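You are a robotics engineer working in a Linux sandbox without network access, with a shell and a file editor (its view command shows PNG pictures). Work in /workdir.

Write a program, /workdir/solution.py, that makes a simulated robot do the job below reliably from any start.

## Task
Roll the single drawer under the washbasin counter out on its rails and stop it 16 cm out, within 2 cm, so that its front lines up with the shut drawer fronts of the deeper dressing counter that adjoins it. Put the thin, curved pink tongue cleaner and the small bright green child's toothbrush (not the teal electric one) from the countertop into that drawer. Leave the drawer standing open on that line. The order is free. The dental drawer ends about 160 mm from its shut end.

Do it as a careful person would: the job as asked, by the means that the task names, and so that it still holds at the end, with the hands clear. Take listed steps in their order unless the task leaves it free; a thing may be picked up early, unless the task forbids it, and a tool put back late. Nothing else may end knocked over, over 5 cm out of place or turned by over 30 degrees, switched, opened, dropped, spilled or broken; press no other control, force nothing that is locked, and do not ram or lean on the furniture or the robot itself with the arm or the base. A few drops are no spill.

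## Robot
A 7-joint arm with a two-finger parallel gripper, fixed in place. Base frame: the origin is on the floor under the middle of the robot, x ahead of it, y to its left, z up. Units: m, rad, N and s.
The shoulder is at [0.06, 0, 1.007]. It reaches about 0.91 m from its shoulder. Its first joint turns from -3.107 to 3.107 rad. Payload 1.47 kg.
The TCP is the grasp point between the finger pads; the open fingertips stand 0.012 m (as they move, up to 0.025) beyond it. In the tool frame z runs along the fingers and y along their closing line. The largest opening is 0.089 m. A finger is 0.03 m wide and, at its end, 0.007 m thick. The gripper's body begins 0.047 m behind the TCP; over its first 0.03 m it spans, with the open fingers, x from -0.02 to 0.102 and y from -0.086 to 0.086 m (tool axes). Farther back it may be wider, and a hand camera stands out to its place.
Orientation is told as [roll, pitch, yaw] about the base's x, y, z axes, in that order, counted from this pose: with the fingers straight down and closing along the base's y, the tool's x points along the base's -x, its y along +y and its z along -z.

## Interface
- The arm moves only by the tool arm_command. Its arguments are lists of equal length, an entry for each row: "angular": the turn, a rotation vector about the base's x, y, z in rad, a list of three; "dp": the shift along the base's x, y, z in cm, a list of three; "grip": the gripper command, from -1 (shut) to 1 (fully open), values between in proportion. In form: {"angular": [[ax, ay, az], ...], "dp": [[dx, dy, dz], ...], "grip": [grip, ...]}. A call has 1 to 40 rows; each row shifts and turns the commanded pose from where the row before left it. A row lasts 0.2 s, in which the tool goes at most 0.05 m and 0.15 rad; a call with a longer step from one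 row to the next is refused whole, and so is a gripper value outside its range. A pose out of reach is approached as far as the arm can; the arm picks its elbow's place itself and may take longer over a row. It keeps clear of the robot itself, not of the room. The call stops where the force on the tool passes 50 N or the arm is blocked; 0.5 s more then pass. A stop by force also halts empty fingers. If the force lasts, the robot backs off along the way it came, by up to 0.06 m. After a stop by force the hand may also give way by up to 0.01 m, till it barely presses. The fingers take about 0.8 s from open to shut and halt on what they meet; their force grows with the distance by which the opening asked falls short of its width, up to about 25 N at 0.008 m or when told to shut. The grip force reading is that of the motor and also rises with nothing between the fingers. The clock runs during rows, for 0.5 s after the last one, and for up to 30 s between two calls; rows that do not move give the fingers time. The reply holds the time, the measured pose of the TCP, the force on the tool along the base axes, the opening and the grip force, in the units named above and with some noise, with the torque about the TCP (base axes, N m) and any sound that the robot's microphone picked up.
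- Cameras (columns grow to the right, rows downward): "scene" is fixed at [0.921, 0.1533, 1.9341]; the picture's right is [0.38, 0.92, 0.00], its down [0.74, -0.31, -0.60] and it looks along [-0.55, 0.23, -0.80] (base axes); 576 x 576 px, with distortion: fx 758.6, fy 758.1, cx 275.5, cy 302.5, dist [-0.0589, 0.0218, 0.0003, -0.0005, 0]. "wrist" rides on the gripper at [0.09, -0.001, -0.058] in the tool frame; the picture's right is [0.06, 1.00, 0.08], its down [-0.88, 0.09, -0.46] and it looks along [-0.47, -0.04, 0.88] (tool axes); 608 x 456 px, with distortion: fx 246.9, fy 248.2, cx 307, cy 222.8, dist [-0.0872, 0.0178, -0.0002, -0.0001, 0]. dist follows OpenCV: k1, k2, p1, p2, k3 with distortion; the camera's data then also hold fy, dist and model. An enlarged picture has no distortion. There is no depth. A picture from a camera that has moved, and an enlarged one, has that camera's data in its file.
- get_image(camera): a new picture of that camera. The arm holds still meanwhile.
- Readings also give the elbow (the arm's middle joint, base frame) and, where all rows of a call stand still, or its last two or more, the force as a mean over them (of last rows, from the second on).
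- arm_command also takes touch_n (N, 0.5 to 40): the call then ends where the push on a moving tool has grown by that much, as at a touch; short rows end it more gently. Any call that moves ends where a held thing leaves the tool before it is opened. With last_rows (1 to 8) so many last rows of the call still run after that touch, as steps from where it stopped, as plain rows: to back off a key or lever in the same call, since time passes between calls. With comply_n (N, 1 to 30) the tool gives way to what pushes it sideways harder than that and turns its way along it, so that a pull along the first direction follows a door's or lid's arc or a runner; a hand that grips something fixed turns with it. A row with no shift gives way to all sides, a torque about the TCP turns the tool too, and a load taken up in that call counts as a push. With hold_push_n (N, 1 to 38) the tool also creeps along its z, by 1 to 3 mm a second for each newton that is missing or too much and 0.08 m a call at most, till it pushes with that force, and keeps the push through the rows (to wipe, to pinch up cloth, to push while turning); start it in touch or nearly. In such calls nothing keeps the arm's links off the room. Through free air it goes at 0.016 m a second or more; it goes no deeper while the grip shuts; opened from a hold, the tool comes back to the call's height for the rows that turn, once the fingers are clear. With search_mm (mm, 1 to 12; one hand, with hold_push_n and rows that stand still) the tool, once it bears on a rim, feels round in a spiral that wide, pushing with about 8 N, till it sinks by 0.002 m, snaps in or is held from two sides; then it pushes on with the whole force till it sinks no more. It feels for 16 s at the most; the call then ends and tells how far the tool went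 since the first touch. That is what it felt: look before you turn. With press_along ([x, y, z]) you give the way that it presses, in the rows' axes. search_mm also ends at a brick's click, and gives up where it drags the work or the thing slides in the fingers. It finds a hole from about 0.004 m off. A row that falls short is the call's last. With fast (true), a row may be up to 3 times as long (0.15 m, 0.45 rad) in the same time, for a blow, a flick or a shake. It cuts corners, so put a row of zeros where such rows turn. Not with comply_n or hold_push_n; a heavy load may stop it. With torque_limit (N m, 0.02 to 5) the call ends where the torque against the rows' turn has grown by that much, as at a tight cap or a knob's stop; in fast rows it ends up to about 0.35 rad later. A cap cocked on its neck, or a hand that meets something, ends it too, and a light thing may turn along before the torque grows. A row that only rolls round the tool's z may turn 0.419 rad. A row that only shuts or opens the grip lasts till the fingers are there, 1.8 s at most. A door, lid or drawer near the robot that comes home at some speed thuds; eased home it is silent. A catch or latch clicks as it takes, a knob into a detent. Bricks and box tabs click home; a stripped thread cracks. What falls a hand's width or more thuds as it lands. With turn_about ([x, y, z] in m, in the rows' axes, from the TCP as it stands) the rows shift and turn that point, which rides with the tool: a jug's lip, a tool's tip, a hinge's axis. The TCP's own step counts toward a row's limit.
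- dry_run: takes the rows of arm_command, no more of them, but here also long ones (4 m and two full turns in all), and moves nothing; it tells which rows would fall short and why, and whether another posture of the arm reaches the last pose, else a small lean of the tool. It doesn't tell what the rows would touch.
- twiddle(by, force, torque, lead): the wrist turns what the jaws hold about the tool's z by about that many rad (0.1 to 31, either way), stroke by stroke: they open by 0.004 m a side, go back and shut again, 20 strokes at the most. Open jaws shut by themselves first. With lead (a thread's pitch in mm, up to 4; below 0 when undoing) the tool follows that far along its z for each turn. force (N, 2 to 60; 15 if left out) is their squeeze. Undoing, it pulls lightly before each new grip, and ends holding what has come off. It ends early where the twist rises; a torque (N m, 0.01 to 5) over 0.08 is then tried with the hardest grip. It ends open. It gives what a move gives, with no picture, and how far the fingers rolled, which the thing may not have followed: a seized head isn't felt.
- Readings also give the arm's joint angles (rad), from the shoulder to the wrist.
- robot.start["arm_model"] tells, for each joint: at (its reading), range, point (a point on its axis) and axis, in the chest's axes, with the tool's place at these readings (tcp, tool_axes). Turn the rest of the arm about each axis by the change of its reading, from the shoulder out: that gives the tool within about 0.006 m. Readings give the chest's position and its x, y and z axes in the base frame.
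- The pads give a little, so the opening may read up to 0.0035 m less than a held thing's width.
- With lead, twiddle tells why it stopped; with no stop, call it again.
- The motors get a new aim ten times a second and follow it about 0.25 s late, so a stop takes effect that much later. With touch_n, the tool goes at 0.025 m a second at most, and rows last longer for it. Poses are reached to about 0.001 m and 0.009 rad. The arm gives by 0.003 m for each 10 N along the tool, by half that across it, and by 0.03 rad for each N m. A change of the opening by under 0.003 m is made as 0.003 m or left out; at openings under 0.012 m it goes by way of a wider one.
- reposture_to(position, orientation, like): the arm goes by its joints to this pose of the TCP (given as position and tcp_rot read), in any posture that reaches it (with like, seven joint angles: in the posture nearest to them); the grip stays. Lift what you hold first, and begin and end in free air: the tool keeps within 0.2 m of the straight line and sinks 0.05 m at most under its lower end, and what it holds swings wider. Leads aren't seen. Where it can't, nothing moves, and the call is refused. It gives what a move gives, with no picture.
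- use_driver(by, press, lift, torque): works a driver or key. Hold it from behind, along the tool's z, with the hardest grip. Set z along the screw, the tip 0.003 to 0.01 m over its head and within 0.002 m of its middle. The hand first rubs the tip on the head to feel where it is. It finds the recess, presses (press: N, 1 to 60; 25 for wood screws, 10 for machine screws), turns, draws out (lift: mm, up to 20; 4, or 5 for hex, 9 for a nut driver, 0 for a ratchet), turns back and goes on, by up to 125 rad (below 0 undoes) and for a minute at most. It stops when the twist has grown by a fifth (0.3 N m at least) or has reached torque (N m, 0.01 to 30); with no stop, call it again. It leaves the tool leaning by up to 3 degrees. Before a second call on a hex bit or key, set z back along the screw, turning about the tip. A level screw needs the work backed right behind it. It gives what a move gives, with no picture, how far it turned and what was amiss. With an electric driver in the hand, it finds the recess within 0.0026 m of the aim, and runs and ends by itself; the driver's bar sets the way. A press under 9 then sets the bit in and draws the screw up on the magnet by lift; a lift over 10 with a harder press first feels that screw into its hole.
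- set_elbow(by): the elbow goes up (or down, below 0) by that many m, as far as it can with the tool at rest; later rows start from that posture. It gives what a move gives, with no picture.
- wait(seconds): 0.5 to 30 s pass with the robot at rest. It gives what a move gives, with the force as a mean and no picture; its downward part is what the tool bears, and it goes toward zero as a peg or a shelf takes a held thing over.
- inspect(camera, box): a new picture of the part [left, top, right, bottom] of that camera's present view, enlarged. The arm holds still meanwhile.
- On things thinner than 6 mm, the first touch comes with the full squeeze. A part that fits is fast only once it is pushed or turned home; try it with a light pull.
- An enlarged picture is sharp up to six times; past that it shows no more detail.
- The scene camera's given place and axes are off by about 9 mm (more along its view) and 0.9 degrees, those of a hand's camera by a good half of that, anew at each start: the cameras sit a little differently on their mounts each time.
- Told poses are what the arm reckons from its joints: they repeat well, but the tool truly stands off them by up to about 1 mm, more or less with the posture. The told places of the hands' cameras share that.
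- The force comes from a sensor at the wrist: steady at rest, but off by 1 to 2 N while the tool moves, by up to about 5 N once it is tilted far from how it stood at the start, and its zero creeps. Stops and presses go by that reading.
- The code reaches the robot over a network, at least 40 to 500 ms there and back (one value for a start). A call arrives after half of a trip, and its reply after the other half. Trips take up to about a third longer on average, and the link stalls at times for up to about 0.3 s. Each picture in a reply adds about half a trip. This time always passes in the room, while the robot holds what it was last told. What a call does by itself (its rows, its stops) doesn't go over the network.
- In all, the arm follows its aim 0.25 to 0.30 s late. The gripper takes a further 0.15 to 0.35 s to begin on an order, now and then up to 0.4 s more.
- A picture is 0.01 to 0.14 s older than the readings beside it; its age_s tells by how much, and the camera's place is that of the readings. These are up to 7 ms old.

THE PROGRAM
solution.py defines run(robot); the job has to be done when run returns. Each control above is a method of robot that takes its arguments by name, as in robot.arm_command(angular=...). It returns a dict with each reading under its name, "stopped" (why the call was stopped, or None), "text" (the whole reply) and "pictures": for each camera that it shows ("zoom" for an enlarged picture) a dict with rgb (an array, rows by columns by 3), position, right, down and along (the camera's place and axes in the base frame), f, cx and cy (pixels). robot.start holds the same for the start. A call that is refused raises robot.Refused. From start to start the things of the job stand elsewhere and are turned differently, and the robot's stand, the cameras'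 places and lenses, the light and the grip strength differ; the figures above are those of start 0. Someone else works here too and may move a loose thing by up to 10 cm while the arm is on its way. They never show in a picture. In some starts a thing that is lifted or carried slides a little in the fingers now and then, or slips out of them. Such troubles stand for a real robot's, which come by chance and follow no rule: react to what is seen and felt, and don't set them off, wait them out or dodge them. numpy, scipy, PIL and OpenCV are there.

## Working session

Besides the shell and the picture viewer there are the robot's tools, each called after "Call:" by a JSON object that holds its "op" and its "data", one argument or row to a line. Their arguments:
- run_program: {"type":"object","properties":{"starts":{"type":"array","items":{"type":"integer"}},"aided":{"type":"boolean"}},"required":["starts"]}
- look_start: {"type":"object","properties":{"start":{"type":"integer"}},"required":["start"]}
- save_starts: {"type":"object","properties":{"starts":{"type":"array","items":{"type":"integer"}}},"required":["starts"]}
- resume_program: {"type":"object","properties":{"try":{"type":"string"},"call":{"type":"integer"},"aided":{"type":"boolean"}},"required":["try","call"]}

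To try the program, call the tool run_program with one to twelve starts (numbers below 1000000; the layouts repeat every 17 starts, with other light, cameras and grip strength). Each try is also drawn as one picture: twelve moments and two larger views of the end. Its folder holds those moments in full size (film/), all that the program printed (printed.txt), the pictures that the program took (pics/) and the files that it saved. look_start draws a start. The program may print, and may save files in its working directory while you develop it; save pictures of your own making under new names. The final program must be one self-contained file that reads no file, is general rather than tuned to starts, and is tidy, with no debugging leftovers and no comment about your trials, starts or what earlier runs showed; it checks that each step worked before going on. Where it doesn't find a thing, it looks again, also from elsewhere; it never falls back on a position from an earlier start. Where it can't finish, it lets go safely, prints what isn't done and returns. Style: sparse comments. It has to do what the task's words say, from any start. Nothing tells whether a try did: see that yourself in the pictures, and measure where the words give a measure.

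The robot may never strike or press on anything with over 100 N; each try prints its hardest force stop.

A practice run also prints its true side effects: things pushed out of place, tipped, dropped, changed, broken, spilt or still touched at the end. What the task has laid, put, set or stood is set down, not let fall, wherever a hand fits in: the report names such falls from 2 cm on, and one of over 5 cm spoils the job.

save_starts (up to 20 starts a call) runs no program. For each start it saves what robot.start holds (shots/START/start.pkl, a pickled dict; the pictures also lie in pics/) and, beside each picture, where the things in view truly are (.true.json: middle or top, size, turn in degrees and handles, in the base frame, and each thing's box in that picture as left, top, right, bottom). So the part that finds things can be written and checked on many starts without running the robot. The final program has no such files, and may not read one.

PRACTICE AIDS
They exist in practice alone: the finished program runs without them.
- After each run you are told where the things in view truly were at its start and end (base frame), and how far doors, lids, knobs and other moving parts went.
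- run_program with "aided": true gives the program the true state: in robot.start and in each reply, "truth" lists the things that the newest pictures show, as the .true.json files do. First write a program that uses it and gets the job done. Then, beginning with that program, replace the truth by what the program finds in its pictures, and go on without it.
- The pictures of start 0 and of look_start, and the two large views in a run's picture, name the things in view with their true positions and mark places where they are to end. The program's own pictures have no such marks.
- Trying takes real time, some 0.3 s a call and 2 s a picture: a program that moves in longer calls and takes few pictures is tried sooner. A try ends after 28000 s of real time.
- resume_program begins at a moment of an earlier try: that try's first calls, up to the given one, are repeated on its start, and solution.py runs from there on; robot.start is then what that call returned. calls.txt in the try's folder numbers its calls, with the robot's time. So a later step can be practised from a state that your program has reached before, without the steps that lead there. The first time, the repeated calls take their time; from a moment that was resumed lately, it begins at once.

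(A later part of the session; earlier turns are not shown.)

```bash
cd /workdir && ls && wc -l src/*.py dev/debug_part.py && cat src/f_arm.py
```

```text
__pycache__
dev
my
pics
runs
shots
solution.py
src
start0
  140 src/a_geom.py
  117 src/b_room.py
  199 src/c_things.py
   86 src/d_kin.py
  150 src/e_space.py
  268 src/f_arm.py
  118 src/g_moves.py
  295 src/h_job.py
   25 dev/debug_part.py
 1398 total


class Setback(Exception):
    """A step did not work out."""


class Stuck(Setback):
    """The arm's own posture keeps it from going on."""


Plan = namedtuple("Plan", "cost path poses")


class Arm:
    """The robot, commanded in the room frame. A pose is (point, axes)."""

    def __init__(self, robot):
        self.robot, self.reading = robot, robot.start
        self.calibration, self.linkage = Calibration(), Linkage(robot.start)
        self.opening = FULL_OPENING
        point, axes = self.pose
        camera = View(robot.start["pictures"]["wrist"], self.calibration)
        self.told_camera = (camera.eye - point) @ axes, axes.T @ camera.axes

    @property
    def pose(self):
        axes = Rotation.from_euler("xyz", self.reading["tcp_rot"]).as_matrix() @ TOOL_DOWN
        return self.calibration.to_room(self.reading["position"]), self.calibration.axes.T @ axes

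    @property
    def angles(self):
        return np.array(self.reading["joint angles"])

    @property
    def shoulder(self):
        return self.calibration.to_room(SHOULDER)

    @property
    def width(self):
        return self.reading["grip_width"]

    @property
    def camera(self):
        """The hand camera's place and axes in the tool frame."""
        return self.calibration.mounted(*self.told_camera)

    def shape(self, opening=None):
        eye, axes = self.camera
        return hand_shape(self.width if opening is None else opening, eye - 0.022 * axes[:, 2])

    def rows(self, start, poses):
        pairs, to_base = list(zip([start] + poses, poses)), self.calibration.axes
        return dict(dp=[(100 * to_base @ (b[0] - a[0])).tolist() for a, b in pairs],
                    angular=[(to_base @ rotvec(b[1] @ a[1].T)).tolist() for a, b in pairs],
                    grip=[float(2 * self.opening / FULL_OPENING - 1)] * len(pairs))

    def reaches(self, path):
        try:
            reply = self.robot.dry_run(**self.rows(self.pose, path))
        except self.robot.Refused as refusal:
            trace("dry_run refused", refusal)
            return False
        trace("dry", len(path), reply["text"][:260])
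        return "every row is in reach" in reply["text"]

    def send(self, path, step=0.04, spin=0.13, start=None, **options):
        """Run along the path; returns why the arm stopped early, or None. Under load, start is the pose last asked."""
        start = start or self.pose
        rows = self.rows(start, subdivided([start] + path, step, spin))
        for i in range(0, len(rows["dp"]), 40):
            self.reading = self.robot.arm_command(**{k: v[i:i + 40] for k, v in rows.items()}, **options)
            if self.reading["stopped"]:
                break
        trace("move t=%.0f" % self.reading["time"], self.pose[0].round(3), "off %.1f" % (1e3 * self.miss(path[-1])), "q", self.angles.round(2), "F", (np.asarray(self.reading["ft_force"]) @ self.calibration.axes).round(), self.width, self.reading["stopped"] or "", self.reading.get("sound", ""))
        return self.reading["stopped"]

    def miss(self, goal):
        point, axes = self.pose
        return np.linalg.norm(point - goal[0]) + 0.1 * np.linalg.norm(rotvec(axes @ goal[1].T))

    def follow(self, path, **options):
        stopped = self.send(path, **options)
        if not stopped and 0.003 < self.miss(path[-1]) < 0.03:
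            stopped = self.send(path[-1:], **options)
        if stopped and "blocked" not in stopped:
            raise Setback(f"the move ended early ({stopped})")
        if stopped or self.miss(path[-1]) > 0.008:
            raise Stuck(f"the arm did not get through ({stopped or 'out of reach'})")

    def grip(self, opening, **options):
        self.opening = min(opening, FULL_OPENING)
        self.send([self.pose] * 2, **options)

    def holds(self):
        return self.opening == 0 and self.width > 0.0015

    def touch(self, path):
        """Creep along the path till the hand meets something; tells whether it did."""
        return bool(self.send(path, step=0.0015, touch_n=2.5))

    def outward(self, point):
        return bearing(point - self.shoulder)

    def links(self, angles):
        spheres = self.linkage.links(angles)
        return np.column_stack([self.calibration.to_room(spheres[:, :3]), spheres[:, 3]])

    def foresee(self, angles, poses):
        """The joint angles at each of the poses; the list ends where the arm falls short."""
        origin, to_base, postures = self.calibration.origin, self.calibration.axes, []
        for point, axes in poses:
            before, (angles, miss) = angles, self.linkage.step(angles, origin + to_base @ point, to_base @ axes)
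            if miss > 0.002 or np.abs(angles - before).max() > 1.3:
                break
            postures.append(angles)
        return postures

    def link_gaps(self, postures, space):
        return np.array([space.clearance(self.links(angles), 0.08) for angles in postures])

    def effort(self, angles, path, space, step, spin):
        """How cramped the arm gets along a path: 0 when at ease, infinite when it cannot be done."""
        poses = subdivided(path, step, spin)
        postures = self.foresee(angles, poses)
        if len(postures) < len(poses):
            return np.inf
        gaps = self.link_gaps([angles] + postures, space)
        if np.any(gaps < np.minimum(0.012, gaps[0] - 0.005 + 0.002 * np.arange(len(gaps)))):
            return np.inf
        strains = self.linkage.strain([angles] + postures) + (np.maximum(0.05 - gaps, 0) / 0.03) ** 2
        return 0.5 * (strains.max() - strains[0]) + 0.5 * strains[-3:].mean()

    def spins(self, start, goal, angles):
        """The turns about the vertical between two poses that may leave the last joint within its range."""
        swing = wrap(self.outward(goal[0] - 0.2 * goal[1][:, 2]) - self.outward(start[0] - 0.2 * start[1][:, 2]))
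        end = wrap(angles[6] + swing - lean_and_twist(goal[1])[1] + lean_and_twist(start[1])[1])
        return [angles[6] + swing - angle for angle in (end, end - np.copysign(2 * np.pi, end)) if abs(angle) < 4.2]

    def plans(self, start, angles, options, space, shape, margin):
        """Clear ways to the options, which are pairs of a cost and a list of poses; the cheapest first."""
        ranked = []
        for cost, poses in sorted(options, key=lambda option: option[0]):
            if sum(total < cost for total, *_ in ranked) >= 20:
                break
            for spin in self.spins(start, poses[0], angles):
                direct = [start] + winding_path(start, poses[0], spin)
                way = subdivided(direct, 0.08, 0.3)
                postures = self.foresee(angles, way)
                if len(postures) == len(way):
                    effort = self.effort(postures[-1], poses[:1] + poses, space, 0.04, 0.2)
                    gap = space.clearance(self.links(postures[-1]), 0.05)
                    effort += 0.5 * (self.linkage.strain(postures)[len(way) // 2:].max() + ((0.05 - gap) / 0.03) ** 2)
                    if np.isfinite(effort) and gap > 0.012:
                        ranked.append((cost + effort, cost, poses, spin))
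        for total, cost, poses, spin in sorted(ranked, key=lambda entry: entry[0])[:30]:
            best = None
            for path in islice(clear_paths(start, poses[0], spin, space, shape, margin), 24):
                plan = Plan(cost + self.effort(angles, [start] + path + poses[1:], space, 0.04, 0.15), path, poses)
                best = plan if best is None or plan.cost < best.cost - 0.2 else best
                if best.cost < total + 0.4:
                    break
            if best and np.isfinite(best.cost):
                yield best

    def best_plan(self, options, space, shape, margin):
        plans = self.plans(self.pose, self.angles, options, space, shape, margin)
        while few := list(islice(plans, 3)):
            for plan in sorted(few, key=lambda plan: plan.cost):
                if self.reaches(plan.path + plan.poses[1:]):
                    return plan
        return Plan(np.inf, None, None)

    def travel(self, path, space, pace=1.0):
        """Follow a planned path, slowly where the arm is cramped and bit by bit where its links pass close to something."""
        poses = subdivided([self.pose] + path, 0.036 * pace, 0.12 * pace)
        while poses:
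            postures = [self.angles] + self.foresee(self.angles, poses)
            present, *gaps = self.link_gaps(postures, space)
            count = max(5, np.argmax(np.r_[gaps, 0] < 0.07))
            if min(gaps[:count], default=present) < min(0.004, present - 0.005):
                raise Stuck("the arm has no room on this way")
            self.follow(poses[:count], step=0.013 if self.linkage.strain(postures[:count + 1]).max() > 0.3 else 0.04)
            poses = poses[count:]

    def raise_elbow(self, space):
        way = takewhile(lambda stage: space.clearance(self.links(stage[0])) > 0.03, self.linkage.elbow_rise(self.angles))
        heights = [height for _, height in way]
        if self.pose[0][2] > 0.03 and heights and heights[-1] - heights[0] > 0.03:
            self.reading = self.robot.set_elbow(by=float(min(heights[-1] - heights[0], 0.3)))
            trace("elbow", heights[-1] - heights[0], np.round(self.reading["joint angles"], 2))

    def choose(self, options, space, shape, margin):
        """The best plan, after taking up a fresh posture where that helps."""
        self.raise_elbow(space)
        plan = self.best_plan(options, space, shape, margin)
        if plan.cost > min(cost for cost, _ in options) + 1.5 and self.reposture(options, space, shape, plan.cost - 1):
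            plan = self.best_plan(options, space, shape, margin)
        if plan.path is None:
            plan = self.best_plan(options, space, shape, min(0.008, space.gap(shape, [self.pose]) - 0.001))
        if plan.path is None:
            raise Setback("the arm finds no clear way")
        trace("approach", plan.cost - min(cost for cost, _ in options), len(options), len(plan.path))
        return plan

    def approach(self, options, space, shape, margin=0.03, pace=1.0):
        """Go to the first pose of the best option, planning anew where the arm gets stuck; returns its poses."""
        if not options:
            raise Setback("there is no room for the hand")
        for slowness in (1, 2, 3):
            with suppress(Stuck):
                plan = self.choose(options, space, shape, margin)
                self.travel(plan.path, space, pace / slowness)
                return plan.poses
        raise Setback("the arm keeps getting stuck")

    def reposture(self, options, space, shape, cost):
        """Take up a high posture, if there is one from which an option costs less than this."""
        (point, axes), postures = self.linkage.home_postures(bearing(self.calibration.origin - SHOULDER))
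        home = self.calibration.to_room(point), self.calibration.axes.T @ axes
        for angles in postures:
            if any(plan.cost < cost for plan in islice(self.plans(home, angles, options, space, shape, 0.015), 3)):
                trace("reposture", angles)
                if self.climb(home, space, shape):
                    with suppress(self.robot.Refused):
                        self.reading = self.robot.reposture_to(
                            position=point.tolist(), like=angles.tolist(),
                            orientation=Rotation.from_matrix(axes @ TOOL_DOWN).as_euler("xyz").tolist())
                        trace("repostured", self.angles, self.reading["stopped"])
                return True
        return False

    def climb(self, home, space, shape):
        """Work the hand up to the home pose's place, in stages if need be; tells whether it got there."""
        for _ in range(3):
            (point, axes), (lean, twist) = self.pose, lean_and_twist(self.pose[1])
            places = [home[0]] + [point + up * Z + out * heading(self.outward(point))
                                  for up, out in product((0.05, 0.12, 0.2), (-0.08, 0, 0.08))]
            facings = home[1], leaning(0 * lean, twist), leaning(lean / 2, twist), axes
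            stages = [(40 * np.linalg.norm(place - home[0]) + rank, [(place, facing)])
                      for place, (rank, facing) in product(places, enumerate(facings))
                      if space.gap(shape, [(place, facing)]) > 0.02]
            plan = self.best_plan(stages, space, shape, 0.015)
            if plan.path is None:
                return False
            self.travel(plan.path, space)
            if np.linalg.norm(self.pose[0] - home[0]) < 0.03:
                return True
        return False

    def look(self):
        return self.view(keep(self.robot.get_image(camera="wrist"))["pictures"]["wrist"])

    def view(self, picture):
        """A view through the hand camera, with the fingers masked out."""
        view = View(picture, self.calibration)
        half, tip = self.width / 2, finger_reach(self.width)

        def cover(low, high):
            for mirror in (1, -1):
                corners = view.project(carried(shell(low, high) * [1, mirror, 1, 1], self.pose)[:, :3])
                cv2.fillConvexPoly(view.clear, cv2.convexHull(np.clip(corners, -1e4, 1e4).astype(np.int32)), 0.0)

        cover((-0.02, half - 0.004, tip - 0.05), (0.02, half + 0.018, tip + 0.004))
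        cover((-0.02, half, -0.06), (0.02, half + 0.05, tip - 0.04))
        view.clear[cv2.erode(view.rgb.max(-1), np.ones((5, 5))) > 75] = 1.0
        cover((-0.03, 0, -0.06), (0.026, 0.055, -0.044))
        record(self, view, picture)
        return view
```

```bash
cd /workdir && cat src/h_job.py
```

```text
Kind = namedtuple("Kind", "name colour find opening dip")
KINDS = [Kind("child's toothbrush", "green", find_toothbrush, 0.04, np.radians(5)),
         Kind("tongue cleaner", "pink", find_cleaner, 0.022, 0.0)]

# Camera places as (eye, target, turn of the hand).
TOUR = [((0.12, 0.12, 0.42), (0, 0.2, 0), -1.2), ((-0.06, 0.2, 0.43), (-0.06, 0.22, 0), 0.0),
        ((-0.25, 0.12, 0.42), (-0.08, 0.2, 0), 1.4)]
SECOND_TOUR = [((0.2, 0.0, 0.36), (0.05, 0.2, 0), -0.8), ((0.05, 0.26, 0.38), (0, 0.25, 0), 0.0),
               ((-0.1, 0.0, 0.36), (-0.05, 0.18, 0), 0.5), ((-0.32, 0.22, 0.37), (-0.15, 0.22, 0), 1.0)]
FRONT_VIEW = (-0.03, -0.15, 0.32), (0, 0.08, 0)
DRAWER_VIEW = (0, -0.07, 0.26), (0, -0.02, -0.1)


class Job:
    def __init__(self, robot):
        self.arm = Arm(robot)
        self.out, self.out_measured, self.free_side = 0.0, False, -1
        self.views, self.white, self.posts = [], None, None
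        self.things, self.stowed = {}, {}

    def space(self, out=None, without=None, countertop=True):
        """The room as last seen; before the counter has been looked over, all of it counts as taken."""
        boxes = [((left, -0.13, TRAY_FLOOR), (right, 0.0, TRAY_FLOOR + 0.03)) for left, right in self.stowed.values()]
        if self.posts is None:
            boxes.append(((-0.3, 0.02, 0), (0.3, 0.6, 0.225)))
        posts = [(x, y, radius, z + radius) for kind, thing in self.things.items() if kind is not without
                 for x, y, z, radius in thing.shape[::3]]
        return Space(self.arm.calibration, self.out if out is None else out, boxes, posts + (self.posts or []), countertop)

    def view_from(self, *place):
        arm = self.arm
        if arm.opening < FULL_OPENING and self.space().gap(arm.shape(FULL_OPENING), [arm.pose]) > 0.015:
            arm.grip(FULL_OPENING)
        arm.approach(viewpoints(arm, self.space(), *place), self.space(), arm.shape())
        if arm.opening < FULL_OPENING:
            arm.grip(FULL_OPENING)
        return arm.look()

    def tour(self, places):
        places = places[::-1] if self.arm.angles[6] < 0 else places
        views = [view for place in places if (view := self.attempt(self.view_from, *place))]
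        if len(views) < 2:
            raise Setback("the counter cannot be looked over")
        return views

    def locate_room(self):
        arm, in_base = self.arm, Calibration()
        pictures = arm.robot.start["pictures"]
        views = [View(pictures["scene"], in_base), arm.view(pictures["wrist"])]
        arm.follow([shifted(arm.pose, max(COUNTER_HEIGHT + 0.31 - arm.pose[0][2], 0) * Z)])
        arm.calibration = Calibration(guess_room(views))
        for places in (TOUR, SECOND_TOUR):
            self.views += filter(None, self.tour(places) + [self.attempt(self.view_from, *FRONT_VIEW)])
            for view in self.views:
                view.place(in_base)
            arm.calibration, explained = calibrate(self.views, Calibration(guess_room(self.views)))
            compare(self, "room", explained)
            if explained > 0.65:
                self.white = counter_colour(self.views)
                return self.take_stock(self.views)
        raise Setback("the washbasin counter was not recognised")

    def take_stock(self, views):
        self.posts = find_obstacles(views, self.white)
        self.things = {kind: thing for kind in KINDS if (thing := kind.find(views, self.white))}
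        compare(self, "things")

    def measure_drawer(self):
        for view in filter(None, (self.attempt(self.view_from, *place) for place in (DRAWER_VIEW, FRONT_VIEW) * 2)):
            if len(self.views) < 7:
                self.views.append(view)
                self.arm.calibration, _ = calibrate(self.views, self.arm.calibration, (4, 2, 2))
            out = drawer_opening(view)
            compare(self, "drawer", out)
            if out is not None:
                self.out, self.out_measured = out if out > 0.011 else 0.0, True
                if out > FINAL_OUT:
                    self.free_side = emptier_half(view, out)
                return

    def look_in_drawer(self, kind):
        if kind not in self.stowed:
            ends = drawer_streak(self.arm.look(), self.white, kind.colour, self.out)
            if ends is not None:
                self.stowed[kind] = ends

    def roll_drawer(self, goal):
        for attempt in range(5):
            if abs(self.out - goal) < 0.0045:
                return
            self.out_measured = False
            if self.out < 0.112:
                self.attempt(self.pull_handle, goal, 0.004 + 0.002 * attempt)
            else:
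                self.attempt(self.shift_front, goal)
            self.measure_drawer()

    def pull_handle(self, goal, bearing_down):
        """Pull the drawer out; bearing down keeps the handle from sliding off the pads while the catch holds."""
        arm = self.arm
        arm.grip(0.022)
        pulls = handle_pulls(arm.shape(), self.space, self.out, goal + 0.002)
        _, hold, loose, rolled, withdrawn, _ = arm.approach(pulls, self.space(), arm.shape(), 0.02)
        arm.follow([hold], step=0.004, touch_n=6)
        arm.grip(0)
        if not 0.003 < arm.width < 0.014:
            raise Setback("the fingers missed the drawer's handle")
        low = shifted(hold, -bearing_down * Z)
        catch = [between(low, loose, 0.1), shifted(low, 0.7 * (loose[0] - hold[0])), loose]
        stopped = arm.send(catch, step=0.005, start=hold)
        if not stopped and arm.holds():
            stopped = arm.send([rolled], step=0.01, start=loose)
        if arm.holds():
            self.out += hold[0][1] - arm.pose[0][1]
        if stopped or not arm.holds():
            raise Setback(f"the pull on the drawer ended early ({stopped or 'the handle slipped'})")
        arm.grip(0.022)
        arm.follow([withdrawn], step=0.01)

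    def shift_front(self, goal):
        arm = self.arm
        arm.grip(0.036)
        shifts = front_shifts(arm.shape(), self.space, self.out, goal)
        _, hold, rolled, withdrawn = arm.approach(shifts, self.space(), arm.shape(), 0.02)
        arm.follow([hold], step=0.005, touch_n=6)
        arm.grip(0)
        if not 0.011 < arm.width < 0.028:
            raise Setback("the fingers missed the drawer's front")
        stopped = arm.send([rolled], step=0.005, start=hold)
        self.out += hold[0][1] - arm.pose[0][1]
        if stopped:
            raise Setback(f"the drawer did not roll ({stopped})")
        arm.grip(0.036)
        arm.follow([withdrawn], step=0.015)

    def pick(self, kind, trusted):
        """Take the thing and lift it a little; returns it in the tool frame, and the pose in which it was taken."""
        arm, thing = self.arm, self.things[kind]
        standing = thing.axis[2] > 0.5
        arm.grip(kind.opening)
        around = self.space(without=kind, countertop=standing)
        grasps = (side_grasps if standing else top_grasps)(arm.shape(), around, thing)
        standoff, hold, _ = arm.approach(grasps, self.space(), arm.shape(), 0.025)
        shift = self.aim(kind, hold, trusted)
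        standoff, hold = shifted(standoff, shift), shifted(hold, shift)
        if standing:
            arm.follow([standoff, hold], step=0.005, touch_n=6)
        else:
            arm.follow([standoff, shifted(hold, 0.012 * Z)], step=0.005, touch_n=6)
            if not arm.touch([shifted(hold, -0.012 * Z)]):
                raise Setback("the fingertips did not feel the countertop")
        snap(arm)
        arm.grip(0)
        point, axes = taken = arm.pose
        del self.things[kind]
        if not arm.holds() or arm.width > kind.opening - 0.01:
            raise Setback(f"the fingers missed the {kind.name}")
        arm.follow([shifted(taken, LIFT * Z)], step=0.008)
        grips = [((grip + shift - point) @ axes, along @ axes) for grip, along in thing.grips]
        return Thing(grips, carried(thing.shape, ((shift - point) @ axes, axes.T)), thing.coloured), taken

    def aim(self, kind, hold, trusted):
        """Check from close by that the thing has stayed in place; returns the shift that centres it between the fingers.

        A trusted place has just been seen twice over, so there a poor match means that the thing is partly hidden.
        """
        view, thing = self.arm.look(), self.things[kind]
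        across = unit(hold[1][:, 1] * [1, 1, 0])
        asides, aheads = np.linspace(-0.012, 0.012, 25), np.linspace(-0.04, 0.04, 11)
        shapes = [thing.shape[:thing.coloured] + np.r_[aside * across + ahead * np.cross(Z, across), 0]
                  for aside, ahead in product(asides, aheads)]
        fits = likenesses(view, colour_mask(view, self.white, kind.colour), shapes).reshape(len(asides), -1)
        near = fits[:, np.abs(aheads) < 0.01].max(1)
        trace("aim", fits.max(), near.max(), asides[near.argmax()], aheads[fits.max(0).argmax()])
        if near.max() < (0.25 if trusted else max(0.42, 0.82 * fits.max())) or abs(asides[near.argmax()]) > 0.0085:
            raise Setback(f"the {kind.name} is no longer where it was seen")
        return asides[near.argmax()] * across

    def lay(self, kind, load):
        arm, space = self.arm, self.space()
        snap(arm)
        release = max(arm.width + 0.01, 0.015)
        if self.stowed:
            side = -np.copysign(1, np.mean(list(self.stowed.values())))
            slots = {0.09 * side: 0, 0.07 * side: 0.25, 0.05 * side: 0.5}
        else:
            side = self.free_side
            slots = {0.075 * side: 0, 0.055 * side: 0.3, 0.035 * side: 0.8, 0: 2, -0.04 * side: 3, -0.075 * side: 3.2}
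        dips = kind.dip + np.array([0, 0.25, -0.25])
        ways = next(filter(None, (berths(arm.shape(release), load.shape, load.axis, dip, space, slots) for dip in dips)), [])
        laden = np.vstack([arm.shape(), load.shape])
        way = arm.approach(ways, space, laden, 0.015, pace=0.55)
        if not arm.holds():
            raise Setback(f"the {kind.name} slipped out of the fingers")
        trace("berth gap", space.gap(laden, way[:-2]))
        roomy = space.gap(laden, way[:-2]) > 0.011
        arm.follow(way[1:-2], **dict(step=0.014) if roomy else dict(step=0.005, touch_n=5))
        if not arm.touch(way[-2:] + [shifted(way[-1], -0.015 * Z)]):
            raise Setback(f"the {kind.name} did not reach the drawer's bottom")
        snap(arm)
        arm.grip(release)
        self.look_in_drawer(kind)
        arm.follow([pose for pose in way[::-1] if pose[0][2] > arm.pose[0][2]], step=0.015)
        self.measure_drawer()
        self.look_in_drawer(kind)

    def put_back(self, load, taken):
        arm = self.arm
        try:
            arm.approach([(0, [shifted(taken, LIFT * Z), taken])], self.space(), np.vstack([arm.shape(), load.shape]), 0.015)
            arm.touch([shifted(taken, -0.01 * Z)])
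        except Setback:
            arm.touch([shifted(arm.pose, -0.25 * Z)])

    def transfer(self, kind, trusted):
        load, taken = self.pick(kind, trusted)
        for _ in range(3):
            try:
                return self.lay(kind, load)
            except Setback as setback:
                if not self.arm.holds():
                    raise
                print(f"Trying again: {setback}.")
                self.withdraw()
        self.put_back(load, taken)
        raise Setback(f"the {kind.name} had to be put back")

    def stow(self, kind):
        for attempt in range(4):
            earlier = self.things.get(kind)
            self.take_stock(self.tour(TOUR))
            if kind not in self.things:
                self.take_stock(self.tour(SECOND_TOUR))
            if kind not in self.things:
                self.measure_drawer()
                self.look_in_drawer(kind)
                return
            unmoved = earlier and np.linalg.norm(earlier.grip - self.things[kind].grip) < 0.006
            self.attempt(self.transfer, kind, attempt > 0 and unmoved)
            if kind in self.stowed:
                return

    def withdraw(self):
        """Leave a tight place by the short straight move that gains the most room."""
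        arm, space = self.arm, self.space()
        pose, shape = arm.pose, arm.shape()
        back = -pose[1][:, 2]
        if space.gap(shape, [pose]) > 0.02:
            return
        ways = [[shifted(pose, length * unit(way)) for length in (0.005, 0.015, 0.03, 0.045)]
                for way in (back, Z, Z + back, Z - 0.15 * Y, back * [1, 1, 0.3], back - Y)]
        for way in sorted(ways, key=lambda way: -sum(min(space.gap(shape, [pose]), 0.015) for pose in way)):
            if arm.reaches(way[-1:]):
                arm.send(way[-1:], step=0.005, touch_n=12)
                return

    def attempt(self, step, *arguments):
        """The step's result; after a setback, let go, back off and return None."""
        arm = self.arm
        try:
            return step(*arguments)
        except (Setback, arm.robot.Refused) as setback:
            print(f"Setback: {setback}.")
            trace("SETBACK", setback)
            snap(arm)
        with suppress(arm.robot.Refused):
            if arm.opening == 0:
                arm.grip(max(arm.width + 0.012, 0.016))
            self.withdraw()
        return None

    def work(self):
        self.locate_room()
        self.measure_drawer()
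        for kind in KINDS * 2:
            if kind not in self.stowed:
                self.roll_drawer(LOADING_OUT)
                if self.out > FINAL_OUT:
                    self.attempt(self.stow, kind)
        self.roll_drawer(FINAL_OUT)

    def undone(self):
        lacks = [f"the {kind.name} is not seen in the drawer" for kind in KINDS if kind not in self.stowed]
        if not self.out_measured or abs(self.out - FINAL_OUT) > 0.015:
            lacks.append("the drawer is not seen to stand 16 cm out")
        return lacks


def run(robot):
    job = Job(robot)
    job.attempt(job.work)
    lacks = job.undone()
    print(f"Not done: {'; '.join(lacks)}." if lacks else f"Done: both things lie in the drawer, {job.out * 100:.1f} cm out.")
```

```bash
cd /workdir && cat src/a_geom.py src/b_room.py src/c_things.py
```

```text
"""Open the washbasin drawer, lay the tongue cleaner and the child's toothbrush in it, leave it 16 cm out.

Room frame: the origin is on the countertop's front edge above the drawer's middle;
x runs to the right along that edge, y into the counter, z up.
"""
from collections import namedtuple
from contextlib import suppress
from itertools import islice, product, takewhile

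import cv2
import numpy as np
from scipy import ndimage
from scipy.optimize import least_squares
from scipy.spatial.transform import Rotation

X, Y, Z = np.eye(3)
TOOL_DOWN = np.diag([-1.0, 1.0, -1.0])
SHOULDER = np.array([0.06, 0.0, 1.007])
STAND, POLE = np.array([(-0.115, -0.135, 0.0), (0.165, 0.215, 0.74)]), (-0.10, 0.16, 0.74)
FULL_OPENING = 0.089
CELL = 0.002
FINAL_OUT, LOADING_OUT, LIFT = 0.160, 0.175, 0.025

# Furniture measures, room frame, drawer shut.
COUNTER_HEIGHT = 0.80
COUNTER_LEFT, COUNTER_RIGHT, COUNTER_DEPTH, COUNTER_THICK = -1.0, 0.2145, 0.546, 0.036
DRESSING_FRONT = -0.1733
BASIN_CENTRE, BASIN_RADII = np.array([-0.553, 0.2752]), np.array([0.2995, 0.2295])
HANDLE, HANDLE_HALF = np.array([0.0, -0.009, -0.117]), 0.048
PANEL_HALF, PANEL_FRONT, PANEL_BACK, PANEL_TOP, PANEL_BOTTOM = 0.210, 0.021, 0.038, -0.043, -0.190
TRAY_HALF, TRAY_FRONT, TRAY_TOP, TRAY_FLOOR = 0.173, 0.050, -0.075, -0.169
# Zones to stay out of: the dressing counter's things, the bottles and taps at the back, the wall and its cabinet.
CLUTTER = [((0.25, 0.1, 0), (3, 0.6, 0.125)), ((0.28, 0.27, 0), (3, 0.6, 0.23)),
           ((-1.1, 0.435, 0), (3, 0.6, 0.22)), ((-1.1, 0.3, 0), (-0.42, 0.6, 0.09)),
           ((-1.1, 0.52, 0), (3, 0.9, 2)), ((-1.1, 0.4, 0.42), (3, 0.9, 2))]


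def unit(v):
    v = np.asarray(v, float)
    return v / np.maximum(np.linalg.norm(v, axis=-1, keepdims=True), 1e-12)


def turn(rotvec):
    return Rotation.from_rotvec(rotvec).as_matrix()


def rotvec(matrix):
    return Rotation.from_matrix(matrix).as_rotvec()


def heading(angle):
    return np.array([np.cos(angle), np.sin(angle), 0.0])


def bearing(v):
    return np.arctan2(v[1], v[0])


def wrap(angle):
    return (angle + np.pi) % (2 * np.pi) - np.pi


def tool_axes(along, camera_side):
    z = unit(along)
    x = unit(camera_side - z * (z @ camera_side))
    return np.column_stack([x, np.cross(z, x), z])


def segment(a, b, step=0.012):
    """Points along a line, and its direction at each."""
    a, b = np.array(a, float), np.array(b, float)
    n = max(2, int(np.linalg.norm(b - a) / step))
    return a + np.outer((np.arange(n) + 0.5) / n, b - a), np.tile(unit(b - a), (n, 1))


def joined(curves):
    return tuple(np.vstack(part) for part in zip(*curves))


def level_grid(xs, ys, height):
    return np.stack(np.meshgrid(xs, ys, height), -1)[:, :, 0]


def sample(image, pixels, outside=0.0):
    """Bilinear values of an image at (..., 2) pixels."""
    if image.ndim == 3:
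        return np.stack([sample(image[..., c], pixels, outside) for c in range(image.shape[2])], -1)
    return ndimage.map_coordinates(image, [pixels[..., 1], pixels[..., 0]], np.float32, order=1, cval=outside)


class Calibration:
    """The room's place in the base frame (x, y, z, yaw) and the hand camera's mounting error (turn, shift)."""

    def __init__(self, values=()):
        self.values = np.r_[values, np.zeros(10)][:10]
        self.origin, self.axes = self.values[:3], turn(Z * self.values[3])

    def mounted(self, eye, axes):
        return eye + axes @ self.values[7:], axes @ turn(self.values[4:7])

    def to_room(self, point):
        return (np.asarray(point) - self.origin) @ self.axes


class View:
    """A picture with its camera, placed in the room frame."""

    def __init__(self, picture, calibration):
        self.told = np.array(picture["position"]), np.column_stack([picture[k] for k in ("right", "down", "along")])
        self.rgb = np.asarray(picture["rgb"], np.float32)
        self.logs = np.log(cv2.GaussianBlur(self.rgb, (0, 0), 0.7) + 60)
        self.size = np.array(self.rgb.shape[1::-1])
        self.focal = np.array([picture["f"], picture.get("fy", picture["f"])], float)
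        self.centre = np.array([picture["cx"], picture["cy"]], float)
        self.dist = np.zeros(5) if picture.get("dist") is None else np.asarray(picture["dist"], float)
        self.clear = np.ones(self.rgb.shape[:2], np.float32)
        self.place(calibration)

    def place(self, calibration):
        eye, axes = calibration.mounted(*self.told)
        self.eye, self.axes = calibration.to_room(eye), calibration.axes.T @ axes

    def project(self, points):
        local = (np.asarray(points) - self.eye) @ self.axes
        depth = np.maximum(local[..., 2], 1e-4)
        x, y = local[..., 0] / depth, local[..., 1] / depth
        k1, k2, p1, p2, k3 = self.dist
        r2 = np.minimum(x * x + y * y, 4.0)
        gain = 1 + r2 * (k1 + r2 * (k2 + r2 * k3)) + 2 * (p1 * np.clip(y, -2, 2) + p2 * np.clip(x, -2, 2))
        return np.stack([x * gain + p2 * r2, y * gain + p1 * r2], -1) * self.focal + self.centre

    def rays(self, pixels):
        flat = ((np.asarray(pixels, float) - self.centre) / self.focal).reshape(-1, 1, 2)
        flat = cv2.undistortPointsIter(flat, np.eye(3), self.dist, None, None, (cv2.TERM_CRITERIA_COUNT, 30, 0))
        return unit(np.column_stack([flat[:, 0], np.ones(len(flat))]) @ self.axes.T)

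    def sees(self, points, margin=2):
        pixels = self.project(points)
        inside = np.all((pixels >= margin) & (pixels <= self.size - 1 - margin), -1)
        return inside & (sample(self.clear, pixels) > 0.99)


def counter_outline():
    """Straight borders of the pale countertop, which lies to the left of each direction."""
    corner, back = (COUNTER_RIGHT, 0, 0), (COUNTER_RIGHT, COUNTER_DEPTH, 0)
    return joined([segment((COUNTER_LEFT, 0, 0), corner), segment(corner, back)])


def basin_outline():
    angle = np.linspace(0, -2 * np.pi, 140, endpoint=False)
    ring = np.column_stack([BASIN_CENTRE + BASIN_RADII * np.column_stack([np.cos(angle), np.sin(angle)]), 0 * angle])
    return ring, unit(np.roll(ring, -1, 0) - np.roll(ring, 1, 0))


def dressing_outline():
    corner = (COUNTER_RIGHT, DRESSING_FRONT, 0)
    return joined([segment((COUNTER_RIGHT, -0.01, 0), corner), segment(corner, (0.7, DRESSING_FRONT, 0))])


def guess_room(views):
    """Roughly where the room is (x, y, z, yaw), by the countertop's outline in views placed in the base frame."""
    cell, reach, ways = 0.005, 1.8, 36
    axis = np.arange(-reach, reach, cell)
    plane = level_grid(axis, axis, COUNTER_HEIGHT)
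    layers = np.zeros((ways + 1, len(axis) // 2, len(axis) // 2), np.float32)
    for view in views:
        logs = np.log(cv2.GaussianBlur(view.rgb, (0, 0), 1.0) + 20)
        pale = sample(logs[..., 2] - 0.6 * logs[..., :2].mean(-1), view.project(plane))
        seen = ndimage.binary_erosion(view.sees(plane), iterations=4)
        gy, gx = np.gradient(cv2.GaussianBlur(pale, (0, 0), 0.8))
        strength = np.hypot(gx, gy)
        strength, way = seen * strength ** 2 / (strength ** 2 + 0.008 ** 2), np.arctan2(gy, gx)
        for k in range(ways):
            edge = (strength * np.exp(-(wrap(way - 2 * np.pi * k / ways) / 0.25) ** 2)).astype(np.float32)
            edge = cv2.GaussianBlur(cv2.dilate(edge, np.ones((3, 3))), (0, 0), 0.8)
            layers[k] += ((edge - cv2.blur(edge, (21, 21))) * seen)[::2, ::2]
        dim, bright = np.percentile(pale[seen], [50, 93])
        layers[ways] += (np.clip((pale - dim) / (bright - dim) * 2 - 1, -1, 1) * seen)[::2, ::2]

    points, tangents = joined([counter_outline(), basin_outline(), dressing_outline()])
    top = level_grid(np.linspace(-0.23, 0.19, 7), np.linspace(0.03, 0.35, 6), 0).reshape(-1, 3)
    weights = np.r_[np.ones(len(points)), np.full(len(top), 0.6)].astype(np.float32)
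    stands = np.stack(np.meshgrid(np.arange(-0.7, 0.8, 0.012), np.arange(0.25, 0.72, 0.01)), -1).reshape(-1, 2)
    side, found = layers.shape[1], []
    for yaw in np.radians(np.arange(0, 360, 1.5)):
        spin = turn(Z * yaw)[:2, :2]
        layer = np.round((bearing(tangents.T) + np.pi / 2 + yaw) * ways / (2 * np.pi)) % ways
        cells = np.round(np.vstack([points, top])[:, :2] @ spin.T / (2 * cell)) @ [1, side]
        cells += np.r_[layer, np.full(len(top), ways)] * side * side
        origins = np.round((stands @ spin.T + reach) / (2 * cell)) @ [1, side]
        scores = weights @ layers.take(cells.astype(int)[:, None] + origins.astype(int), mode="clip")
        found.append([scores.max(), *(spin @ stands[scores.argmax()]), COUNTER_HEIGHT, yaw])
    return max(found)[1:]


def landmarks(view):
    """The furniture's edges that this view can show without mistaking one for its neighbour."""
    points, tangents = basin_outline()
    facing = np.sum(np.cross(Z, tangents) * unit(view.eye - points), 1) > 0.05
    curves = [(points[facing], tangents[facing]), segment((COUNTER_RIGHT, 0.01, 0), (COUNTER_RIGHT, 0.34, 0), 0.007)]
    for (points, tangents), thick in ((segment((-0.9, 0, 0), (COUNTER_RIGHT, 0, 0)), COUNTER_THICK),
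                                      (dressing_outline(), None)):
        side = np.sum(np.cross(tangents, Z) * (view.eye - points), 1) / np.sum((view.eye - points) ** 2, 1)
        width = side * COUNTER_THICK * view.focal[0]
        keep = (width < 0.3) | (width > 4)
        curves.append((points[keep], tangents[keep]))
        if thick:
            curves.append((points[width > 4] - thick * Z, tangents[width > 4]))
    points, tangents = joined(curves)
    seen = view.sees(points, margin=6)
    return points[seen], tangents[seen]


def edge_profiles(view, points, tangents, offsets):
    """The colour contrast across projected edges at the given pixel offsets, with the pixels and normals."""
    pixels = view.project(points)
    along = unit(view.project(points + 1e-3 * tangents) - pixels)
    normals = along[..., ::-1] * [1, -1]
    spots = pixels[..., None, :] + offsets[:, None] * normals[..., None, :]
    change = sum(sign * sample(view.logs, spots + (0.6 * sign * normals + slide * along)[..., None, :], np.nan)
                 for sign, slide in product((1, -1), (-1.5, 0, 1.5)))
    return np.nan_to_num(np.linalg.norm(change, axis=-1) / 3), pixels, normals


def nearest_edges(view, points, tangents, reach):
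    """Those points that have an edge within reach pixels, the edges' pixels and their normals."""
    offsets = np.arange(-reach - 1, reach + 1.01, 0.2)
    contrast, pixels, normals = edge_profiles(view, points, tangents, offsets)
    peaks = contrast * (contrast == ndimage.maximum_filter1d(contrast, 11, axis=1))
    peaks[:, [0, -1]] = 0
    best = np.argmax(np.minimum(peaks, 0.15) * np.exp(-(offsets / reach) ** 2), 1)
    good = peaks[np.arange(len(best)), best] > 0.03
    return points[good], (pixels + offsets[best, None] * normals)[good], normals[good]


def calibrate(views, calibration, reaches=(22, 12, 7, 4, 2, 2)):
    """Fit the room's place and the camera's mounting to the views; returns the fit and the share of edges it explains."""
    spread = np.r_[0.1, 0.1, 0.02, 0.1, 0.008, 0.008, 0.008, 0.005, 0.005, 0.009]
    expected = np.r_[calibration.values[:4], np.zeros(6)]

    def misfits(values):
        trial, parts = Calibration(values), [(values - expected) / spread]
        for view, (points, pixels, normals) in zip(views, matches):
            view.place(trial)
            miss = np.sum((view.project(points) - pixels) * normals, 1)
            parts.append(np.sign(miss) * tolerance * np.sqrt(np.log1p((miss / tolerance) ** 2)))
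        return np.concatenate(parts)

    values = calibration.values
    for reach in reaches:
        for view in views:
            view.place(Calibration(values))
        curves, tolerance = [landmarks(view) for view in views], reach / 4
        matches = [nearest_edges(view, *curve, reach) for view, curve in zip(views, curves)]
        values = least_squares(misfits, values, x_scale=spread, max_nfev=15).x
    explained = np.sum(np.abs(misfits(values)[10:]) < 0.65) / max(1, sum(len(points) for points, _ in curves))
    return Calibration(values), explained


class Thing(namedtuple("Thing", "grips shape coloured")):
    """Places to grip it (point, direction), the best first; its spheres (x, y, z, radius); how many bear its colour."""

    @property
    def grip(self):
        return self.grips[0][0]

    @property
    def axis(self):
        return self.grips[0][1]


def colour_score(view, white, colour):
    """How strongly each pixel has the colour (0: not, from 1: fully), given the colour of the countertop."""
    red, green, blue = np.log(cv2.GaussianBlur(view.rgb, (0, 0), 0.6) * (white[1] / white) + 8).transpose(2, 0, 1)
    red, blue = red - green, blue - green
    tests = {"green": [(red, -0.17, -0.3), (blue, -0.3, -0.5)],
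             "teal": [(red, -0.2, -0.35), (blue, -0.2, -0.1)],
             "yellow": [(red, -0.08, 0.0), (blue, -0.35, -0.55)],
             "pink": [(red + 0.4 * np.minimum(blue, -0.08), 0.03, 0.11)]}[colour]
    return np.min([(value - none) / (full - none) for value, none, full in tests], 0)


def colour_mask(view, white, colour):
    return np.clip(colour_score(view, white, colour), 0, 1) * view.clear


def counter_grid(height):
    return level_grid(np.arange(-0.36, 0.3, CELL), np.arange(-0.02, 0.45, CELL), height)


def counter_colour(views):
    spots = counter_grid(0)[20:190:6, 70:280:6].reshape(-1, 3)
    colours = np.vstack([sample(view.rgb, view.project(spots[view.sees(spots)])) for view in views])
    colours = colours[colours.max(1) <= max(248, np.percentile(colours.max(1), 40))]
    return np.median(colours[colours.sum(1) >= np.percentile(colours.sum(1), 60)], 0)


def agreement(views, white, colour, heights):
    """For each cell of the countertop, how far the views agree that the points at these heights have the colour."""
    total = count = 0
    for view in views:
        mask = colour_mask(view, white, colour)
        for height in heights:
            pixels = view.project(counter_grid(height))
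            total, count = total + sample(mask, pixels), count + sample(view.clear, pixels)
    return total / np.maximum(count, 2 * len(heights))


def patches(score, level):
    """The connected parts of the countertop that score above level, as rows (x, y, score); the largest first."""
    labels, count = ndimage.label(ndimage.binary_dilation(score > level, iterations=2))
    cells = np.dstack([counter_grid(0)[..., :2], score])
    return sorted((cells[(labels == k + 1) & (score > level)] for k in range(count)), key=len, reverse=True)


def spine(patch):
    """A patch's weighted middle, its long direction, and how far along that each cell lies."""
    points = patch * [1, 1, 0]
    middle = np.average(points, 0, patch[:, 2])
    along = np.linalg.svd(points - middle, full_matrices=False)[2][0]
    return middle, along, (points - middle) @ along


def toothbrush_at(foot, axis):
    lengths = np.arange(0.006, 0.16, 0.004)
    radii = np.interp(lengths, [0.006, 0.014, 0.03, 0.05, 0.095, 0.13, 0.145], [0.014, 0.009, 0.011, 0.011, 0.004, 0.004, 0.009])
    grips = [(foot + length * axis, axis) for length in (0.11, 0.09, 0.07, 0.05, 0.125, 0.035)]
    return Thing(grips, np.column_stack([foot + np.outer(lengths, axis), radii]), 23)


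def find_toothbrush(views, white):
    for patch in patches(agreement(views, white, "green", [0.011]), 0.72)[:1]:
        middle, along, spread = spine(patch)
        if np.ptp(spread) > 0.065:
            towards_head = np.sign(spread.max() + spread.min())
            foot = middle + towards_head * along * (towards_head * spread).min()
            return toothbrush_at(foot + 0.01 * Z, towards_head * along)
    upright = cv2.GaussianBlur(agreement(views, white, "green", [0.01, 0.03, 0.05, 0.065, 0.08]), (0, 0), 1.5)
    for patch in patches(upright, max(0.42, 0.85 * upright.max()))[:1]:
        return toothbrush_at(spine(patch)[0], Z)
    return None


def find_cleaner(views, white):
    pink = agreement(views, white, "pink", [0.004])
    for patch in patches(pink - ndimage.grey_opening(pink, 13), 0.36):
        middle, along, spread = spine(patch)
        if 0.08 < np.ptp(spread) < 0.17 and np.percentile(patch[:, 2], 75) > 0.5:
            def part(offset):
                away = np.abs(spread - offset)
                point, way, _ = spine(patch[away < away.min() + 0.02])
                return point + 0.004 * Z, way

            # The rod stands highest off the countertop near the knob, which is at its straighter end.
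            to_knob = max((1, -1), key=lambda sign: abs(part(0.04 * sign)[1] @ part(0)[1]))
            grips = [part(to_knob * offset) for offset in (0.012, 0.021, 0.0, -0.012, -0.024)]
            stations = np.arange(spread.min(), spread.max(), 0.003)
            weights = patch[:, 2] * np.exp(-np.abs(spread - stations[:, None]) / 0.002)
            line = weights @ patch[:, :2] / weights.sum(1, keepdims=True)
            radii = np.clip(0.0028 * weights.sum(1) / np.median(weights.sum(1)), 0.0028, 0.007)
            return Thing(grips, np.column_stack([line, np.full(len(line), 0.004), radii]), len(line))
    return None


def find_cup(views):
    """The cup as a post, by the circle of its rim."""
    offsets = np.add.outer(1j * np.arange(-24, 25), np.arange(-24, 25))
    best = (0.2, [])
    for height in np.arange(0.085, 0.112, 0.005):
        grid, edges = counter_grid(height), 0
        for view in views:
            gy, gx = np.gradient(sample(view.logs.mean(-1), view.project(grid)))
            seen = ndimage.binary_erosion(view.sees(grid), iterations=2)
            edges = edges + seen * (gx + 1j * gy) ** 2 / (gx ** 2 + gy ** 2 + 0.02 ** 2) / len(views)
        for radius in np.arange(0.03, 0.041, 0.002):
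            ring = np.exp(-(np.abs(offsets) - radius / CELL) ** 2)
            ring = ring * np.exp(2j * np.angle(offsets)) / ring.sum()
            score = sum(cv2.filter2D(part(edges).astype(float), -1, part(ring)) for part in (np.real, np.imag))
            score *= (grid[..., 0] < COUNTER_RIGHT - 0.02) & (grid[..., 1] < 0.42)
            if score.max() > best[0]:
                x, y, _ = grid.reshape(-1, 3)[score.argmax()]
                best = (score.max(), [(x, y, radius + 0.004, height + 0.006)])
    trace("cup", best[0])
    return best[1]


def find_obstacles(views, white):
    """The other things near the counter's front, as posts (x, y, radius, top)."""
    posts = find_cup(views)
    teal = agreement(views, white, "teal", [0.008, 0.02, 0.105, 0.125])
    for patch in patches(teal, 0.55):
        if len(patch) > 30:
            x, y, _ = spine(patch)[0]
            posts += [(x, y, 0.039, 0.195)] if len(patch) > 330 else [(x, y, 0.018, 0.15), (x, y, 0.012, 0.23)]
    for patch in patches(agreement(views, white, "yellow", [0.025]), 0.6)[:1]:
        posts += [(x, y, 0.009, 0.035) for x, y in np.unique(np.round(patch[:, :2] / 0.014), axis=0) * 0.014]
    return posts


def silhouette(view, spheres):
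    drawn = np.zeros(view.clear.shape, np.uint8)
    pixels = np.clip(view.project(spheres[:, :3]), -2e3, 2e3)
    sizes = view.focal[0] * spheres[:, 3] / np.maximum((spheres[:, :3] - view.eye) @ view.axes[:, 2], 0.02)
    for (x, y), size in zip(np.round(16 * pixels).astype(int).tolist(), sizes):
        cv2.circle(drawn, (x, y), int(16 * size), 1, -1, shift=4)
    return (drawn > 0) & (view.clear > 0.5)


def likenesses(view, mask, shapes):
    """How well each of some nearby shapes matches the coloured patch there: shared area over joint area."""
    drawn = [np.flatnonzero(silhouette(view, shape)) for shape in shapes]
    labels = ndimage.label(mask > 0.5)[0].ravel()
    patch = np.isin(labels, np.unique(labels[np.concatenate(drawn)])) & (labels > 0)
    shared = np.array([patch[pixels].sum() for pixels in drawn])
    return shared / np.maximum(patch.sum() + [len(pixels) for pixels in drawn] - shared, 1)


def drawer_opening(view):
    """How far out the drawer stands: by the lit top of its front panel, or by the handle while that is hidden."""
    def slopes(xs, ys, height):
        grid = level_grid(xs, ys, height)
        light = np.where(view.sees(grid), sample(view.logs.mean(-1), view.project(grid)), np.nan)
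        return np.nan_to_num(np.gradient(light, axis=0))

    xs, outs = np.arange(-0.195, 0.2, 0.005), np.arange(0.046, 0.28, 0.0005)
    front, back = -slopes(xs, PANEL_FRONT - outs, PANEL_TOP), slopes(xs, PANEL_BACK - outs, PANEL_TOP)
    front, back = (np.percentile(slope, 60, axis=1) for slope in (front, back))
    stripe = np.sqrt(np.maximum(front, 0) * np.maximum(back, 0))
    trace("stripe", stripe.max(), outs[stripe.argmax()])
    if stripe.max() > 0.02:
        return outs[stripe.argmax()]
    outs = np.arange(-0.012, 0.07, 0.0005)
    busy = np.abs(slopes(xs, HANDLE[1] - outs, HANDLE[2]))
    bar = np.percentile(busy[:, np.abs(xs) < HANDLE_HALF - 0.01], 40, axis=1) - np.median(busy, axis=1)
    bar = ndimage.gaussian_filter1d(bar, 7, mode="constant")
    trace("bar", bar.max(), outs[bar.argmax()])
    return outs[bar.argmax()] if bar.max() > 0.002 else None


def emptier_half(view, out):
    """The half of the drawer (-1: left, 1: right) in which pale tubes cover less of the wood."""
    xs, ys = np.arange(0.01, 0.16, 0.002), np.arange(TRAY_FRONT + 0.02 - out, -0.01, 0.002)
    halves = {side: view.project(level_grid(side * xs, ys, TRAY_FLOOR + 0.015)) for side in (-1, 1)}
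    return min(halves, key=lambda side: sample(view.rgb.min(-1), halves[side]).mean())


def drawer_streak(view, white, colour, out):
    """The ends (x) of a streak of the colour that runs across the things that the drawer held before, or None."""
    xs, ys = np.arange(-TRAY_HALF, TRAY_HALF, 0.001), np.arange(TRAY_FRONT - out, 0.06, 0.001)
    pixels = view.project(level_grid(xs, ys, TRAY_FLOOR + 0.022))
    score = ndimage.gaussian_filter(sample(colour_score(view, white, colour), pixels), (0.8, 2))
    streaks = np.minimum(score, score - ndimage.grey_opening(score, (41 if colour == "green" else 13, 1)))
    labels, _ = ndimage.label(ndimage.binary_dilation(streaks * sample(view.clear, pixels) > 0.55, np.ones((3, 11))))
    longest = max((xs[columns] for _, columns in ndimage.find_objects(labels)), key=len, default=xs[:1])
    trace("streak", colour, np.ptp(longest))
    return longest[[0, -1]] if np.ptp(longest) > 0.07 else None
```

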